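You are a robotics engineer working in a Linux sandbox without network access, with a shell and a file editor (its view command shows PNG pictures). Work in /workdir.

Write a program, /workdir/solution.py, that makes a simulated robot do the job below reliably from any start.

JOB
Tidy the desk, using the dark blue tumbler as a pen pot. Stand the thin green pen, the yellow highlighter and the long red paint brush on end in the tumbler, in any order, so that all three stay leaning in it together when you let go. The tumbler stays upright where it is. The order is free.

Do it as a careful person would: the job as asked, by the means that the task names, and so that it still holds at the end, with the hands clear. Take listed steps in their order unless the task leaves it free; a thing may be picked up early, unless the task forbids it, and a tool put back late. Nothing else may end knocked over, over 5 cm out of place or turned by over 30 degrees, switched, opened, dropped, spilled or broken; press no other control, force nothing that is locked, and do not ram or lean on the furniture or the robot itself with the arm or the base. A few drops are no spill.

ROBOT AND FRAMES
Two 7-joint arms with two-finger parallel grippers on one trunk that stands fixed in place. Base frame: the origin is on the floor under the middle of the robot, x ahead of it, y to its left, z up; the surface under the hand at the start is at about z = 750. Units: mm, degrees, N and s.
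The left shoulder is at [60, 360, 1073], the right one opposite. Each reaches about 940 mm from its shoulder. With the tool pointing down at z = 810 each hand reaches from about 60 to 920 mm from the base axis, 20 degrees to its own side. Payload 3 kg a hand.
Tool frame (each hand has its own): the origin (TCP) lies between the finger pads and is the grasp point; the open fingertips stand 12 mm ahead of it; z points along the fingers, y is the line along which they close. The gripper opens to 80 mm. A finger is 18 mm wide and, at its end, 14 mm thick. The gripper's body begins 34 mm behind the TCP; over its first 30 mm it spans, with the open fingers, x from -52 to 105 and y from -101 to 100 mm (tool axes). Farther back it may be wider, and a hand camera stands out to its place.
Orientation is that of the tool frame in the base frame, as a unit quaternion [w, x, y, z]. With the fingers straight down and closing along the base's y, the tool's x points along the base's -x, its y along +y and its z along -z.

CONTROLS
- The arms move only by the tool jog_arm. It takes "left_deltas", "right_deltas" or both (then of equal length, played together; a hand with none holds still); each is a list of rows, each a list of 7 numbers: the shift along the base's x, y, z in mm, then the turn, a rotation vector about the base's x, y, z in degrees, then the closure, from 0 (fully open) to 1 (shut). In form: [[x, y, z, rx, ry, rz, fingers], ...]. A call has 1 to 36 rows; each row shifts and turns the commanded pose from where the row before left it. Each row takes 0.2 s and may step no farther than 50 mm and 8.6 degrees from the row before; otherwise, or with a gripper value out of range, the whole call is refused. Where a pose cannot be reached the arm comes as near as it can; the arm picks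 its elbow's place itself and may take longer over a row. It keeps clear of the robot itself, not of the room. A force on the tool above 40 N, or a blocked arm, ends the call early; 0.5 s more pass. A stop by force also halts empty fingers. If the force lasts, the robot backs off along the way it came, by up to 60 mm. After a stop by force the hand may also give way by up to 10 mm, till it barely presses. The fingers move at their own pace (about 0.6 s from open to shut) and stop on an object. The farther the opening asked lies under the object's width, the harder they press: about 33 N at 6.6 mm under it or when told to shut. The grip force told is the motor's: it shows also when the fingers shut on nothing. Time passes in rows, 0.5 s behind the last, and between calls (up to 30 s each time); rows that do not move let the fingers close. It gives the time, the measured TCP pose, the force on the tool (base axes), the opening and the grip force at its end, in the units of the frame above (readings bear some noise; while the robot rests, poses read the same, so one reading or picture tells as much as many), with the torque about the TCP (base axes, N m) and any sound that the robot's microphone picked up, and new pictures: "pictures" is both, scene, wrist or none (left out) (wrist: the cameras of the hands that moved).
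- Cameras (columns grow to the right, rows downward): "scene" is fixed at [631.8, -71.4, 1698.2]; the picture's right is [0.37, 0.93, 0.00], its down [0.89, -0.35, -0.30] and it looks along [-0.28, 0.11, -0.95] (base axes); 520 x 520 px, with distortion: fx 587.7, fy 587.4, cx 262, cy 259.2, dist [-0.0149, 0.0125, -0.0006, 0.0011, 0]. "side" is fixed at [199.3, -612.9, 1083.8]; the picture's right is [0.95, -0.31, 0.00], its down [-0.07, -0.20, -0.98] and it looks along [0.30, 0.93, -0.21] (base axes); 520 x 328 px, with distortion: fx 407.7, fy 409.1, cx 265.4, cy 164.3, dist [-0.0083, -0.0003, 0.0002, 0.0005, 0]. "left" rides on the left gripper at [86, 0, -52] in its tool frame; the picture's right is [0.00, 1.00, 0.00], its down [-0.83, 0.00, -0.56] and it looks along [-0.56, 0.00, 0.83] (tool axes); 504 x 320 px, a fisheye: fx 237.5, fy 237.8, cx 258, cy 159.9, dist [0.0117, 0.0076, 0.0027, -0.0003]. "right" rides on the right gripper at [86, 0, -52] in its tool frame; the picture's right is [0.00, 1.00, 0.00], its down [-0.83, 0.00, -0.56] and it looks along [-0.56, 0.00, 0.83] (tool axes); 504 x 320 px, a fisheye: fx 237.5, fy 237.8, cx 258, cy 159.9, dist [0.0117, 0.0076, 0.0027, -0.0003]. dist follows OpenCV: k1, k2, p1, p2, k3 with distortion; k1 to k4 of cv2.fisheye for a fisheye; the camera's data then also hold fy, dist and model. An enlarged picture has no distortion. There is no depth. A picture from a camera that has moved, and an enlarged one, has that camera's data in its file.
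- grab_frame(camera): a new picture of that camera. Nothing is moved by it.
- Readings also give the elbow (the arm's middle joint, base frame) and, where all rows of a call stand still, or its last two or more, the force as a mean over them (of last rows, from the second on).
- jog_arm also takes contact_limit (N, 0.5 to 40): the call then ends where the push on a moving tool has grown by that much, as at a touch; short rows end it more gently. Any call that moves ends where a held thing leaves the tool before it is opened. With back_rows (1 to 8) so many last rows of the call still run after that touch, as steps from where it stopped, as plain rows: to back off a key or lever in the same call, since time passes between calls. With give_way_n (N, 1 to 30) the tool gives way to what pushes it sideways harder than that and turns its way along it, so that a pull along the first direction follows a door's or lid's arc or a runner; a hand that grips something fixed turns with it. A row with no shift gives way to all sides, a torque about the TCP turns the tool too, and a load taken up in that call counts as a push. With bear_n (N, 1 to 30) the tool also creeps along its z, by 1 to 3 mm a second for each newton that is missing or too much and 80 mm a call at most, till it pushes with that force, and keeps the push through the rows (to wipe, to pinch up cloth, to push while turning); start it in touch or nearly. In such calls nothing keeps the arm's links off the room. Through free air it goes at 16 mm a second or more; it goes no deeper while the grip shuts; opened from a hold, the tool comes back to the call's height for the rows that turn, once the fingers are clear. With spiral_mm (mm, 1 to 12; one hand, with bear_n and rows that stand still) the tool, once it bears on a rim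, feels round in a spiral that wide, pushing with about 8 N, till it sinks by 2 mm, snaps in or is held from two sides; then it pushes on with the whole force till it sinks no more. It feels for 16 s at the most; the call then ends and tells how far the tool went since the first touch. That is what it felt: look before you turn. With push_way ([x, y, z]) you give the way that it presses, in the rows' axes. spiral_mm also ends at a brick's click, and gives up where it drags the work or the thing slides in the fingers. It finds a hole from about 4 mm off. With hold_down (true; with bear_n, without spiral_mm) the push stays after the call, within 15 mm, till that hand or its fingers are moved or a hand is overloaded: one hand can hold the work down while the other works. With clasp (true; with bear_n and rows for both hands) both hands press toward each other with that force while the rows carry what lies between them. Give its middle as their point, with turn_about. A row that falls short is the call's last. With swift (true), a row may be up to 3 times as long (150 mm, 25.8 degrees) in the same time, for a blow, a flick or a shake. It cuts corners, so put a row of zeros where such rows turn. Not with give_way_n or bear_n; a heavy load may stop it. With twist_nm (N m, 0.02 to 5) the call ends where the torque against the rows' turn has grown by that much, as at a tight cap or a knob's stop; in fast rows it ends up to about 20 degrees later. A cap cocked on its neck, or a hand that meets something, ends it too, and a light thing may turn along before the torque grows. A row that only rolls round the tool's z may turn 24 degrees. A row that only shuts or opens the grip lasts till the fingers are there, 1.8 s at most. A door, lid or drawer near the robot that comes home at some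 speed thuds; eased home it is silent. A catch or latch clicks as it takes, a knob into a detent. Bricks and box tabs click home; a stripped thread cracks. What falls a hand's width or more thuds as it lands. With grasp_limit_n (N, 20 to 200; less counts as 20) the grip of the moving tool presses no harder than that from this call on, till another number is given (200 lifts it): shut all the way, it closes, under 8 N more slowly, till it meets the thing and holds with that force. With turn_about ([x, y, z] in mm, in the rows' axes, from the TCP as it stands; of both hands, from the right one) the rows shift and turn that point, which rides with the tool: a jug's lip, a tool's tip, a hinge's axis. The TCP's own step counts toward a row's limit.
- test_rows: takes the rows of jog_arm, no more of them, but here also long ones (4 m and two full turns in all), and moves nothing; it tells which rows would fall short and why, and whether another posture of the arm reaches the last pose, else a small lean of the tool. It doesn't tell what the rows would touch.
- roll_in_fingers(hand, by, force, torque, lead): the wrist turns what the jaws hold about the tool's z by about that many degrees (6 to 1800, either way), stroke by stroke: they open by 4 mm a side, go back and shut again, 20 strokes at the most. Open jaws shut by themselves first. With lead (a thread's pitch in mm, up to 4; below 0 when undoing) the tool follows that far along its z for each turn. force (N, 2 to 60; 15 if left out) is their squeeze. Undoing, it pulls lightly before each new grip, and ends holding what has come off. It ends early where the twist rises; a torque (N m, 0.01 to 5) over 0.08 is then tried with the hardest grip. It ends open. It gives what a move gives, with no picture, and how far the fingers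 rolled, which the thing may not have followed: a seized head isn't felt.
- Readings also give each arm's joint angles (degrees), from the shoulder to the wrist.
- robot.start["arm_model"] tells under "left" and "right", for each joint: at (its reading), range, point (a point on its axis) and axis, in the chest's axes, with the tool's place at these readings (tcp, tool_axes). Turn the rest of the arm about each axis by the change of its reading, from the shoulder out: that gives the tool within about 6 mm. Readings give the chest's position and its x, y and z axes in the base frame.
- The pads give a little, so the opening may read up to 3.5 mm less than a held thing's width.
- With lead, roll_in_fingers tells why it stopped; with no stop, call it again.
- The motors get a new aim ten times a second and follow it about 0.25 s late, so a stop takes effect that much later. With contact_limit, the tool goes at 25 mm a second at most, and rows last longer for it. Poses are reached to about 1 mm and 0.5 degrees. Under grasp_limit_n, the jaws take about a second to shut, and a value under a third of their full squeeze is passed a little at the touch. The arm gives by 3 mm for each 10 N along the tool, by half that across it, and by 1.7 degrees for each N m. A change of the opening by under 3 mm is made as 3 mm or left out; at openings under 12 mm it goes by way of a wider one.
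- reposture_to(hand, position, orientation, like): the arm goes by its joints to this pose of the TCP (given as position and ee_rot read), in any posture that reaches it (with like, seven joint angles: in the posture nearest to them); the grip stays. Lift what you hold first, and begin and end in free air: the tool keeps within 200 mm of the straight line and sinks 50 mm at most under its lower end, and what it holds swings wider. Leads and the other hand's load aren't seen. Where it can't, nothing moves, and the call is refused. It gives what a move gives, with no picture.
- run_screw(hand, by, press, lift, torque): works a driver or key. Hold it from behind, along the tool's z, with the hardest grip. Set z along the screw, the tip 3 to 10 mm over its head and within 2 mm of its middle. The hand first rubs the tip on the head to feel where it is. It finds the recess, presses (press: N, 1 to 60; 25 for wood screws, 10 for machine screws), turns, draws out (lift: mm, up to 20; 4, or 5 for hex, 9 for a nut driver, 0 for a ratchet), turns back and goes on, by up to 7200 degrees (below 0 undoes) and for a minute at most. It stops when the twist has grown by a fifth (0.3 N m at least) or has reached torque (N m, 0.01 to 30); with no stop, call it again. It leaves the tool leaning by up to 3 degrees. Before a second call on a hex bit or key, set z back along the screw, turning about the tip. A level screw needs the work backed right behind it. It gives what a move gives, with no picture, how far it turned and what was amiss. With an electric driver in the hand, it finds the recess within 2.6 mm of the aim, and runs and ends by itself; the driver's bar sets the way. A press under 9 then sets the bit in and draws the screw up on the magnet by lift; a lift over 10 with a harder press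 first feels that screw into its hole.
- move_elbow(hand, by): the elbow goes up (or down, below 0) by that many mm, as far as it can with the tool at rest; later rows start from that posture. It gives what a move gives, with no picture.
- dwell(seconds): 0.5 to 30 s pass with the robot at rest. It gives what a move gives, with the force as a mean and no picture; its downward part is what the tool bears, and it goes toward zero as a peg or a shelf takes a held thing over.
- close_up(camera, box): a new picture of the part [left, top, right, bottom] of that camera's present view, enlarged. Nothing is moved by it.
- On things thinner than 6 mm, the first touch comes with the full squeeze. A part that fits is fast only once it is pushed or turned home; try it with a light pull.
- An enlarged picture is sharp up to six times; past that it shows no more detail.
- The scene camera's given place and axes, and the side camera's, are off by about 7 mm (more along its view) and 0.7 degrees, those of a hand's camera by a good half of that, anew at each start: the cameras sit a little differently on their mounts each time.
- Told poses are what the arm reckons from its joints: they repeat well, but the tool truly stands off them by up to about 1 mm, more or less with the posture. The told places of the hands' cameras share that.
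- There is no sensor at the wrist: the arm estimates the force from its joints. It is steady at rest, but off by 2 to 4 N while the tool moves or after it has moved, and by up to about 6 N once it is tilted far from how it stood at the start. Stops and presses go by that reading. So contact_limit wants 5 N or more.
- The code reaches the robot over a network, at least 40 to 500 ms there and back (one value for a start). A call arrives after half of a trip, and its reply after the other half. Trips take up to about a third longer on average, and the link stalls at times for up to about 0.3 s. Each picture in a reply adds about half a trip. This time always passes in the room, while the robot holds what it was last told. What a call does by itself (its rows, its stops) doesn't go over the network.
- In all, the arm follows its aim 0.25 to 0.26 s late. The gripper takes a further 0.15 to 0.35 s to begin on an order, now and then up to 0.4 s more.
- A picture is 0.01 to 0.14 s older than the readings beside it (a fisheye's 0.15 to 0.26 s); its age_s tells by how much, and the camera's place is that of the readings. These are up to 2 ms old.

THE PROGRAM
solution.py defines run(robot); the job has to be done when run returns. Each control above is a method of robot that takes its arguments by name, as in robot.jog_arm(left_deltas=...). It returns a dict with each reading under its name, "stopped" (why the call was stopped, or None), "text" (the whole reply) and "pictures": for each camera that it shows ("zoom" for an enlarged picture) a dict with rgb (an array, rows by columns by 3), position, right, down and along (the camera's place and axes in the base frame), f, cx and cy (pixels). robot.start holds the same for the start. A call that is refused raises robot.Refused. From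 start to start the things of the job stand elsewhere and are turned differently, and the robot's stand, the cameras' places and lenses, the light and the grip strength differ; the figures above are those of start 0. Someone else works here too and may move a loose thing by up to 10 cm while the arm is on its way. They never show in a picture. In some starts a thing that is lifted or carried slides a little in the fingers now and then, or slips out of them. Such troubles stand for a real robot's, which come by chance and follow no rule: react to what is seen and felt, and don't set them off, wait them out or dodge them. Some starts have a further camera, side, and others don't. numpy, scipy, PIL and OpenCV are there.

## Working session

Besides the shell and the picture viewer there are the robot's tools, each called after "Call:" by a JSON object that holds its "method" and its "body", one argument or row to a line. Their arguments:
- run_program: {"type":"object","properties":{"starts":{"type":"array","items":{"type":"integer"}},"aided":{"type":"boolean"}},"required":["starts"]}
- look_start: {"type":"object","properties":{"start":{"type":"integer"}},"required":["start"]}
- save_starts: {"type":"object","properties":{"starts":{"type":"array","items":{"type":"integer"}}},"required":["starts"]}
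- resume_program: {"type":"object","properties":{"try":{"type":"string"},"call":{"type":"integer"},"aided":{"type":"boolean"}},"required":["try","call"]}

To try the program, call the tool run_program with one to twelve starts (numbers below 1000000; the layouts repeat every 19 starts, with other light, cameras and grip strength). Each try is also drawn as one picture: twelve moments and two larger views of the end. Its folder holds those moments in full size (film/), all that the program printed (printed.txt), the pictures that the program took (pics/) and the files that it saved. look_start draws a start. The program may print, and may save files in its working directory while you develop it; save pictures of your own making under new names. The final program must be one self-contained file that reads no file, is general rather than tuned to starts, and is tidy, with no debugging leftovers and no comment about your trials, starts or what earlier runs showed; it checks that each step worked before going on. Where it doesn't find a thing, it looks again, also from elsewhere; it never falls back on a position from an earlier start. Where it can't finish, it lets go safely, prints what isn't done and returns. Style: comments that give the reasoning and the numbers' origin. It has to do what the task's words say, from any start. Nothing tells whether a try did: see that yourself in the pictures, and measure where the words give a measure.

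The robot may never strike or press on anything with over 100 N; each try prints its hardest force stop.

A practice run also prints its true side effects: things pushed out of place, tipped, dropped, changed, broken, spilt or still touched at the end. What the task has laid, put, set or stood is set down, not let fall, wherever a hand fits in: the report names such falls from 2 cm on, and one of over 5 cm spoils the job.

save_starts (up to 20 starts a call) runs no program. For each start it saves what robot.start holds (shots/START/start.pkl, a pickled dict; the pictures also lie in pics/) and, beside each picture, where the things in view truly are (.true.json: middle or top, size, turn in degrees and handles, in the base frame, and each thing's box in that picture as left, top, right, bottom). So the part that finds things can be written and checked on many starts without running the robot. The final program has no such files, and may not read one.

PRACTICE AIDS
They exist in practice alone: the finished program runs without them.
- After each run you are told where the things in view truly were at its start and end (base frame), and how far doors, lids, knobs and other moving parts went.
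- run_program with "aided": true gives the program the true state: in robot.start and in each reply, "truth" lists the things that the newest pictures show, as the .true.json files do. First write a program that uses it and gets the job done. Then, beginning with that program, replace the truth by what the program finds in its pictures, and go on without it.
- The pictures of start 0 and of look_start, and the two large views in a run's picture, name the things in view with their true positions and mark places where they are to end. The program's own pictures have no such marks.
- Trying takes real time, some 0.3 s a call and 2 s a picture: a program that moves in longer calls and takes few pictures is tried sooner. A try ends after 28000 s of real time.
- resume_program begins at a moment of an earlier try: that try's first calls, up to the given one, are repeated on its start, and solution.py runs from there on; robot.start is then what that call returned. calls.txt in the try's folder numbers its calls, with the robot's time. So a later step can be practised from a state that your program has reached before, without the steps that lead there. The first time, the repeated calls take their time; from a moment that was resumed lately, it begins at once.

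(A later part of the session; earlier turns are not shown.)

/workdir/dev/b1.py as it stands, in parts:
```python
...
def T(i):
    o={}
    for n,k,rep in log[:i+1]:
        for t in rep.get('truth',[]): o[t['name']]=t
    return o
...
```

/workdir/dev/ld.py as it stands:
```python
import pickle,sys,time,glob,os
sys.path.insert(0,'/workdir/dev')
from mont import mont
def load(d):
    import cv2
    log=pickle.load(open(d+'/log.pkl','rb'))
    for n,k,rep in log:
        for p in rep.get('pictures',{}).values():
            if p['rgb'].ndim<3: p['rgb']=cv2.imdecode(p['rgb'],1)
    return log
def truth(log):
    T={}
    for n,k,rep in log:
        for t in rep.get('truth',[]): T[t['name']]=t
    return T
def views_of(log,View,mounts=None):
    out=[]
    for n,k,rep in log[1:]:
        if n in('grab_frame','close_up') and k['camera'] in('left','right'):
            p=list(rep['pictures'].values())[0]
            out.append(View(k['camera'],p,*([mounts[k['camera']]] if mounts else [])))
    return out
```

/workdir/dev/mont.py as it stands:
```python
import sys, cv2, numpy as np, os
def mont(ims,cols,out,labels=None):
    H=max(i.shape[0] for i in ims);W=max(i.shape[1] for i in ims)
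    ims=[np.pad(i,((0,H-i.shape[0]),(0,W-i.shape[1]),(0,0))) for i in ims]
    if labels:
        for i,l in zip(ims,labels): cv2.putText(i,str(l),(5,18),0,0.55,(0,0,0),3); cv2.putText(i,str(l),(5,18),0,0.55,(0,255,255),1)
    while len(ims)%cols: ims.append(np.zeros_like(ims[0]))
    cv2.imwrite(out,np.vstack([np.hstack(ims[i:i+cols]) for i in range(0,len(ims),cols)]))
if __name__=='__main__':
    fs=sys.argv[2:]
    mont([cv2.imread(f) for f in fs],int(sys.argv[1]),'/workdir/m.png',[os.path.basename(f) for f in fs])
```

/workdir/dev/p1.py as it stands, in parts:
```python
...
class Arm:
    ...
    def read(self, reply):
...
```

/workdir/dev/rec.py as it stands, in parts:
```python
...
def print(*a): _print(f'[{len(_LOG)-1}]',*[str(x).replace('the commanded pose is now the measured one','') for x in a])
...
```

View /workdir/start0/pics/000_scene.png

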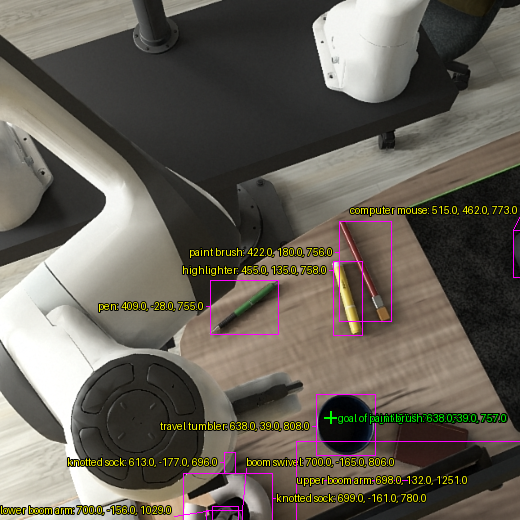

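```bash
cd /workdir; python3 dev/b11.py; ls runs/008_start4; cat runs/008_start4/printed.txt; cat runs/008_start2/printed.txt
```

```text
yaw -240..240 step 15; o ok, k joints, w links-world, a other arm, h hand-world; capital O: within 50 deg of side-on
 0 [-62. 205.]    kkkkkkwwwwwOOOOOOOkoohwkkk   kkkkkooOOOOOOhwwwwwkkkkkkk    [161, 166]
 1 [-96. 379.]    wwwwwwwwwwwwOkkkOOkoooowwk   kkkkkaaOOOOOOOowwwwkkkkkkk    [158, 161]
 2 [-138.  161.]  wwwwwwwwwoooOkkkOkkkaaawkk   kookkkkkkkkkOoowwwwwwwwwwk    [154, 159]
 3 [-179.  233.]  wwwwwwwwooookkkOkkkooaaakk   kookkkkkkkkkkooowwwwwwwwwk    [152, 157]
 4 [-127.  267.]  wwwwwwwwwwooOkkkOkkkooowkk   kkokkkOkkOkOOoowwwwwwwkkkk    [155, 160]
 5 [-121.  389.]  wwwwwwwwwwwoOkkkOOOoooowwk   kkkkkaaOOOOOOOowwwwkkkkkkk    [157, 160]
 6 [-227.  296.]  oOwwwwwOooookkkOOOOOoooakk   koookkkkkkkkkooooOwwwwwOoo    [149, 154]
 7 [-103.  400.]  wwwwwwwwwwwwOOkkOOOoooowwk   kkkkkkaaaOOOOOOwwwkkkkkkkk    [158, 161]
 8 [-44. 213.]    kkkkkkkwwwwwOOOOOookakkkkk   kkwwkooOOOOOOwwwwwwkkkkkkk    [161, 167]
 9 [-117.  337.]  wwwwwwwwwwwoOkkkkkkkooowwk   kkkkkooOOOOOOOowwwwkkkkkkk    [160, 163]
10 [-141.  239.]  wwwwwwwwwooOOkkkOkkkooowkk   kkokkookOOkOOoowwwwwwkkkkk    [157, 162]
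11 [-139.  201.]  wwwwwwwwwoooOkkkkkkkaaawkk   kookkkkkkkkkOoowwwwwwwwwwk    [154, 159]
12 [-117.  118.]  kkkkkwwwwwoOOOOOOkakkakkkk   wwokkkkkkkkkOhhwwwwwwwwwwk    [154, 160]
13 [-234.  352.]  oOwwwwwwwoookkkkOOOOoooook   kkaakkkkkkkkkooooOwwwwwwwa    [149, 154]
14 [-108.  264.]  wwwwwwwwwwooOkkOOkkkkaawkk   kwokkkkkkOkkOoowwwwwwwwwwk    [156, 161]
15 [-111.  405.]  wwwwwwwwwwwwOkkkOOOkooowwk   kkkkkaaaOOOOOOowwwwkkkkkkk    [158, 160]
16 [-134.  186.]  wwwwwwwwwwooOOkOkkkkkaawkk   kwokkkkkkkkkOoowwwwwwwwwwk    [154, 159]
17 [-34. 174.]    kkkkkkwwwwwwOOkwOookawkkkk   kwwwkwkOOwOhhwwwwwwwkkkkkk    [159, 165]
18 [-152.  258.]  wwwwwwwwwoooOkkkOkkkooookk   kkokkkkkkOkOkooowwwwwwwwwk    [154, 158]
calls.txt
film
film.png
finds.pkl
log.pkl
pics
printed.txt
solution.py
[36] shifting highlighter [538. -72.] 144
[68] shifting highlighter [410. -82.] -120
[101] shifting highlighter [409. -84.] 60
[182] shifting pen [354.  -7.] -121
[230] Fetching the pen: stopped in row 3 (right hand): the held thing left the tool; 
[277] Fetching the pen: the pen did not stay put in the fingers
[310] Fetching the pen: stopped in row 4 (right hand): the held thing left the tool; 
[339] Fetching the paint brush: no way into the tumbler with the paint brush held as it is
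[379] Fetching the paint brush: the tumbler can't be seen
[479] Fetching the pen: the pen did not stay put in the fingers
[540] Done: all three stand in the tumbler.
cpu 150.7
[151] Fetching the paint brush: stopped in row 6 (left hand): the held thing left the tool; 
[162] shifting paint brush [454. 145.] -14
[222] Fetching the paint brush: the paint brush met something 47 mm over the tumbler's floor
[282] Done: all three stand in the tumbler.
cpu 89.2
```

```bash
cd /workdir; cat dev/e5.py; cat runs/009_start1/printed.txt; python3 - <<'E'
exec(open('/workdir/dev/ld.py').read())
import numpy as np
log=pickle.load(open('runs/008_start2/log.pkl','rb'))
for i in range(212,224):
    n,k,rep=log[i]
    side='left' if 'left_deltas' in k else 'right' if 'right_deltas' in k else None
    print(i,n,side and len(k[side+'_deltas']),k.get('contact_limit'),side and (rep[side+'_position'],rep[side+'_force']),rep.get('stopped'))
    for t in rep.get('truth',[]):
        if t['name'] in('pen','highlighter','paint brush','travel tumbler'): print('      ',t['name'],t['centre'],t.get('tilt'),t['foot_top_z'])
E
```

```text
import pickle
def run(robot):
    job=Job(robot); out=[]
    for arm in job.arms:
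        arm.move(np.r_[min(arm.pose[0], HOME[arm.side][0]), arm.pose[1:]], HOME[arm.side])
    arm=job.arms[1]
    def go(*w,tag=''):
        P=steps([arm.pose,*w],degrees=4)
        for i in range(0,len(P),4):
            q0,p0=arm.joints.copy(),arm.pose.copy(); st=arm.jog(P[i:i+4]); out.append((tag,q0,p0,P[i:i+4],arm.joints.copy(),arm.pose.copy(),st))
    for yaw in(-30,0,25,45):
        pose=np.array([500,0,880,yaw,0,-40.]); entry=shifted(pose,130*UP); hub=np.r_[430,-20,1010,yaw,0,0]
        t=robot.test_rows(right_deltas=arm.rows(steps([arm.pose,hub,entry,pose],mm=100,degrees=20)))
        print(yaw,t['text'][:400])
        go(hub,entry,pose,tag=f'{yaw} in'); print('  end',np.degrees(arm.joints).round(),(arm.pose-pose).round(1))
        go(entry,hub,HOME['right'],tag=f'{yaw} out'); print('  home',np.degrees(arm.joints).round())
    go(np.r_[430,-20,1010,0,0,0])
    for by in(-30,-60,40,200):
        r=robot.move_elbow(hand='right',by=by); arm.read(r); print('elbow',by,r['right_elbow'],np.degrees(arm.joints).round(),r['text'][:80].replace('\n',' '))
    pickle.dump((robot.start['arm_model'],out),open('e5.pkl','wb'))
-30 every row is in reach
  end [ 83.  25. -38. 126. -47.  34. 119.] [ 0.2  0.6  0.7 -0.  -0.2  0. ]
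  home [ 70. -62. -51. 150. -40.  72. -20.]
0 every row is in reach
  end [ 91.  28. -54. 132. -74.   6. 118.] [ 0.3  0.4 -0.1  0.4 -0.   0. ]
  home [ 72. -65. -52. 150. -43.  75. -18.]
25 every row is in reach
  end [ 96.  41. -65. 138. -46. -28.  75.] [ 0.1  0.2  0.1  0.  -0.4 -0.2]
  home [ 76. -68. -54. 149. -46.  78. -15.]
45 every row is in reach
  end [ 148.  -43. -118.  129. -124.   19.   86.] [-1.   0.9  1.   0.2  0.1 -0. ]
  home [ 80. -73. -55. 149. -50.  82. -12.]
elbow -30 [219.9, -425.9, 1350.2] [130. -31. -82. 130. -36.  60.  69.] time_s: 112.4 left_position: [415.2, 384.6, 1085.1] left_ee_rot: [0.071, 0.541, 
elbow -60 [274.0, -465.1, 1296.1] [134. -47. -82. 128. -50.  70.  78.] time_s: 113.6 left_position: [415.2, 384.7, 1085.0] left_ee_rot: [0.071, 0.541, 
elbow 40 [234.0, -437.0, 1339.0] [131. -35. -82. 130. -40.  62.  71.] time_s: 114.8 left_position: [414.9, 384.9, 1085.1] left_ee_rot: [0.071, 0.541, 
elbow 200 [155.0, -366.8, 1385.0] [119. -13. -75. 132. -16.  53.  54.] time_s: 116.2 left_position: [414.9, 384.9, 1085.1] left_ee_rot: [0.071, 0.541, 
212 close_up None None None None
       pen [517.0, 1.0, 822.0] 73 [752.0, 891.0]
       travel tumbler [512.0, -5.0, 808.0] 0 [750.0, 865.0]
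       highlighter [518.0, -12.0, 813.0] 70 [753.0, 874.0]
       paint brush [460.0, 180.0, 865.0] 4 [858.0, 872.0]
213 jog_arm 23 None ([499.8, 28.6, 1031.1], [-0.2, -1.2, -1.5]) None
       pen [517.0, 1.0, 822.0] 73 [752.0, 891.0]
       travel tumbler [512.0, -5.0, 808.0] 0 [750.0, 865.0]
       highlighter [518.0, -12.0, 813.0] 70 [753.0, 874.0]
       paint brush [504.0, 15.0, 994.0] 96 [902.0, 1086.0]
214 dwell None None None None
       pen [517.0, 1.0, 822.0] 73 [752.0, 891.0]
       travel tumbler [512.0, -5.0, 808.0] 0 [750.0, 865.0]
       highlighter [518.0, -12.0, 813.0] 70 [753.0, 874.0]
       paint brush [504.0, 15.0, 994.0] 96 [902.0, 1086.0]
215 close_up None None None None
       pen [517.0, 1.0, 822.0] 73 [752.0, 891.0]
       travel tumbler [512.0, -5.0, 808.0] 0 [750.0, 865.0]
       highlighter [518.0, -12.0, 813.0] 70 [753.0, 874.0]
       paint brush [504.0, 15.0, 994.0] 96 [902.0, 1086.0]
216 jog_arm 10 7.0 ([500.0, 28.8, 982.7], [0.8, -2.4, -0.2]) None
       pen [517.0, 1.0, 822.0] 73 [752.0, 891.0]
       travel tumbler [512.0, -5.0, 808.0] 0 [750.0, 865.0]
       highlighter [518.0, -12.0, 813.0] 70 [753.0, 874.0]
       paint brush [504.0, 15.0, 946.0] 96 [854.0, 1038.0]
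217 dwell None None None None
       pen [517.0, 1.0, 822.0] 73 [752.0, 891.0]
       travel tumbler [512.0, -5.0, 808.0] 0 [750.0, 865.0]
       highlighter [518.0, -12.0, 813.0] 70 [753.0, 874.0]
       paint brush [504.0, 15.0, 946.0] 96 [854.0, 1038.0]
218 close_up None None None None
       pen [517.0, 1.0, 822.0] 73 [752.0, 891.0]
       travel tumbler [512.0, -5.0, 808.0] 0 [750.0, 865.0]
       highlighter [518.0, -12.0, 813.0] 70 [753.0, 874.0]
       paint brush [504.0, 15.0, 946.0] 96 [854.0, 1038.0]
219 jog_arm 4 7.0 ([499.2, 22.3, 966.2], [0.3, -2.2, -0.3]) None
       pen [517.0, 1.0, 822.0] 73 [752.0, 891.0]
       travel tumbler [512.0, -5.0, 808.0] 0 [750.0, 865.0]
       highlighter [518.0, -12.0, 813.0] 70 [753.0, 874.0]
       paint brush [503.0, 9.0, 929.0] 96 [837.0, 1021.0]
220 jog_arm 16 7.0 ([497.1, 16.6, 925.8], [-0.4, -2.6, -0.5]) stopped in row 10 (left hand): the force on the tool changed by as much as was asked; the commanded pose now lies on the row's line, as far along as the tool got
       pen [509.0, -4.0, 820.0] 76 [752.0, 889.0]
       travel tumbler [512.0, -5.0, 808.0] 0 [750.0, 865.0]
       highlighter [518.0, -12.0, 814.0] 70 [753.0, 874.0]
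       paint brush [501.0, 3.0, 889.0] 95 [797.0, 981.0]
221 jog_arm 1 None ([497.7, 16.6, 926.9], [0.0, -2.5, -1.1]) None
       pen [509.0, -4.0, 820.0] 76 [752.0, 889.0]
       travel tumbler [512.0, -5.0, 808.0] 0 [750.0, 865.0]
       highlighter [518.0, -12.0, 814.0] 70 [753.0, 874.0]
       paint brush [501.0, 3.0, 890.0] 95 [798.0, 982.0]
222 jog_arm 5 None ([499.6, 29.2, 1030.9], [0.0, -1.8, -2.5]) None
       pen [509.0, -4.0, 820.0] 76 [752.0, 889.0]
       travel tumbler [512.0, -5.0, 808.0] 0 [750.0, 865.0]
       highlighter [518.0, -12.0, 814.0] 70 [753.0, 874.0]
       paint brush [503.0, 16.0, 994.0] 95 [902.0, 1086.0]
223 jog_arm 1 None ([499.5, 29.3, 1031.3], [-0.3, -1.9, -2.0]) None
       pen [509.0, -4.0, 820.0] 76 [752.0, 889.0]
       travel tumbler [512.0, -5.0, 808.0] 0 [750.0, 865.0]
       highlighter [518.0, -12.0, 814.0] 70 [753.0, 874.0]
       paint brush [503.0, 16.0, 994.0] 95 [902.0, 1086.0]
```

```bash
cd /workdir; cat > dev/c1.py <<'E'
exec(open('/workdir/dev/ld.py').read())
import numpy as np
np.set_printoptions(precision=0,suppress=True,linewidth=200)
for d in sys.argv[1:]:
    log=pickle.load(open(d+'/log.pkl','rb')); T={}; tg=None
    for i,(n,k,rep) in enumerate(log):
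        before=dict(T)
        for t in rep.get('truth',[]): T[t['name']]=t
        side='left' if 'left_deltas' in k else 'right' if 'right_deltas' in k else None
        if side and len(k[side+'_deltas'])==1 and k[side+'_deltas'][0][6]==1 and np.abs(k[side+'_deltas'][0][:3]).max()<1e-6: tg=(rep['time_s'],np.array(rep[side+'_position']),i)
        if rep.get('stopped') and 'left the tool' in rep['stopped']:
            print(d,i,'slip %.1f s, %d calls after grasp'%(rep['time_s']-tg[0],i-tg[2]),'grasp',tg[1],'now',np.array(rep[side+'_position']),rep['stopped'][11:17],len(k[side+'_deltas']))
        for nm in('pen','highlighter','paint brush','travel tumbler'):
            if nm in before and before[nm]['centre'][2]<(770 if nm!='travel tumbler' else 900) and T[nm]['centre'][2]<(770 if nm!='travel tumbler' else 900):
                dd=np.linalg.norm(np.subtract(before[nm]['centre'],T[nm]['centre']))
                if dd>12: print('      ',d,i,n,nm,'moved %.0f'%dd,before[nm]['centre'],T[nm]['centre'],before[nm]['yaw'],T[nm]['yaw'],side and np.array(rep[side+'_position']))
E
python3 dev/c1.py runs/007* runs/008*; for s in 2 4 13; do python3 dev/b1.py runs/008_start$s | grep tumbler | awk '{printf "%s:%s:%s ",$1,$3,$4} END{print ""}'; done
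```

```text
runs/007_start1 142 slip 1.4 s, 1 calls after grasp grasp [329. 139. 766.] now [329. 138. 871.] row 4  4
       runs/008_start0 42 jog_arm highlighter moved 57 [455.0, 135.0, 758.0] [479.0, 83.0, 758.0] -7.0 -15.0 [504. 128. 788.]
       runs/008_start16 83 jog_arm paint brush moved 70 [352.0, 165.0, 756.0] [422.0, 165.0, 756.0] 22.0 18.0 [387. 180. 790.]
runs/008_start18 52 slip 1.3 s, 1 calls after grasp grasp [416. -72. 766.] now [414. -72. 875.] row 4  4
runs/008_start18 79 slip 1.2 s, 1 calls after grasp grasp [411. -79. 766.] now [411. -79. 863.] row 4  4
runs/008_start2 151 slip 5.7 s, 4 calls after grasp grasp [483. 258. 766.] now [487. 196. 918.] row 6  21
runs/008_start4 230 slip 1.2 s, 1 calls after grasp grasp [359.  19. 766.] now [358.  18. 843.] row 3  4
runs/008_start4 310 slip 1.3 s, 1 calls after grasp grasp [358.  21. 766.] now [358.  21. 875.] row 4  4
       runs/008_start4 483 jog_arm pen moved 12 [460.0, 15.0, 769.0] [459.0, 15.0, 757.0] -60.0 -61.0 [433.  64. 769.]
runs/008_start6 53 slip 3.1 s, 2 calls after grasp grasp [560. -39. 764.] now [548. -48. 872.] row 6  22
       runs/008_start6 70 jog_arm highlighter moved 81 [552.0, -43.0, 758.0] [485.0, 3.0, 758.0] -75.0 -73.0 [552. -43. 785.]
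30:2:0.69 36:2:0.80 55:1:0.91 58:1:0.92 61:1:0.89 65:1:0.92 68:1:0.89 82:2:0.63 86:2:0.70 104:1:0.83 107:1:0.84 110:1:0.85 113:1:0.84 116:1:0.82 128:2:0.62 132:2:0.67 150:1:0.83 158:2:0.62 162:2:0.66 190:2:0.63 194:2:0.68 212:1:0.83 215:1:0.83 218:1:0.83 235:2:0.62 239:2:0.68 257:1:0.84 260:1:0.85 263:1:0.85 266:1:0.83 278:2:0.57 282:2:0.63 
30:2:0.66 36:2:0.73 64:2:0.70 68:2:0.73 97:2:0.69 101:2:0.72 131:2:0.68 136:2:0.73 155:1:0.70 158:1:0.71 161:1:0.71 164:1:0.64 178:2:0.56 182:2:0.64 210:2:0.59 214:2:0.64 237:2:0.57 241:2:0.64 259:1:0.60 262:1:0.60 265:1:0.62 268:1:0.61 271:1:0.61 274:1:0.60 277:1:0.61 289:2:0.58 294:2:0.64 317:2:0.59 321:2:0.63 339:1:0.39 352:2:0.58 357:2:0.65 375:1:0.25 379:1:0.20 392:2:0.58 396:2:0.65 414:1:0.41 417:1:0.62 420:1:0.61 423:1:0.61 426:1:0.59 439:2:0.56 443:2:0.61 461:1:0.60 464:1:0.60 467:1:0.61 470:1:0.61 473:1:0.58 476:1:0.60 479:1:0.61 491:2:0.57 495:2:0.63 513:1:0.48 516:1:0.59 519:1:0.61 522:1:0.62 535:2:0.56 540:2:0.63 
30:2:0.51 36:2:0.66 64:2:0.52 68:2:0.66 86:1:0.64 99:2:0.53 103:2:0.65 121:1:0.66 134:2:0.51 138:2:0.65 156:1:0.63 169:2:0.53 173:2:0.66 201:2:0.52 205:2:0.64 224:1:0.68 227:1:0.64 230:1:0.62 233:1:0.63 246:2:0.47 250:2:0.60 268:1:0.64 271:1:0.64 274:1:0.64 286:2:0.46 290:2:0.58 318:2:0.47 323:2:0.60 351:2:0.46 355:2:0.60 383:2:0.46 387:2:0.60 415:2:0.47 419:2:0.59 447:2:0.47 452:2:0.58 480:2:0.46 484:2:0.59 512:2:0.46 516:2:0.58 544:2:0.44 548:2:0.60 576:2:0.46 580:2:0.60 608:2:0.45 612:2:0.60 640:2:0.45 644:2:0.60 672:2:0.45 676:2:0.58 704:2:0.46 708:2:0.59 
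```

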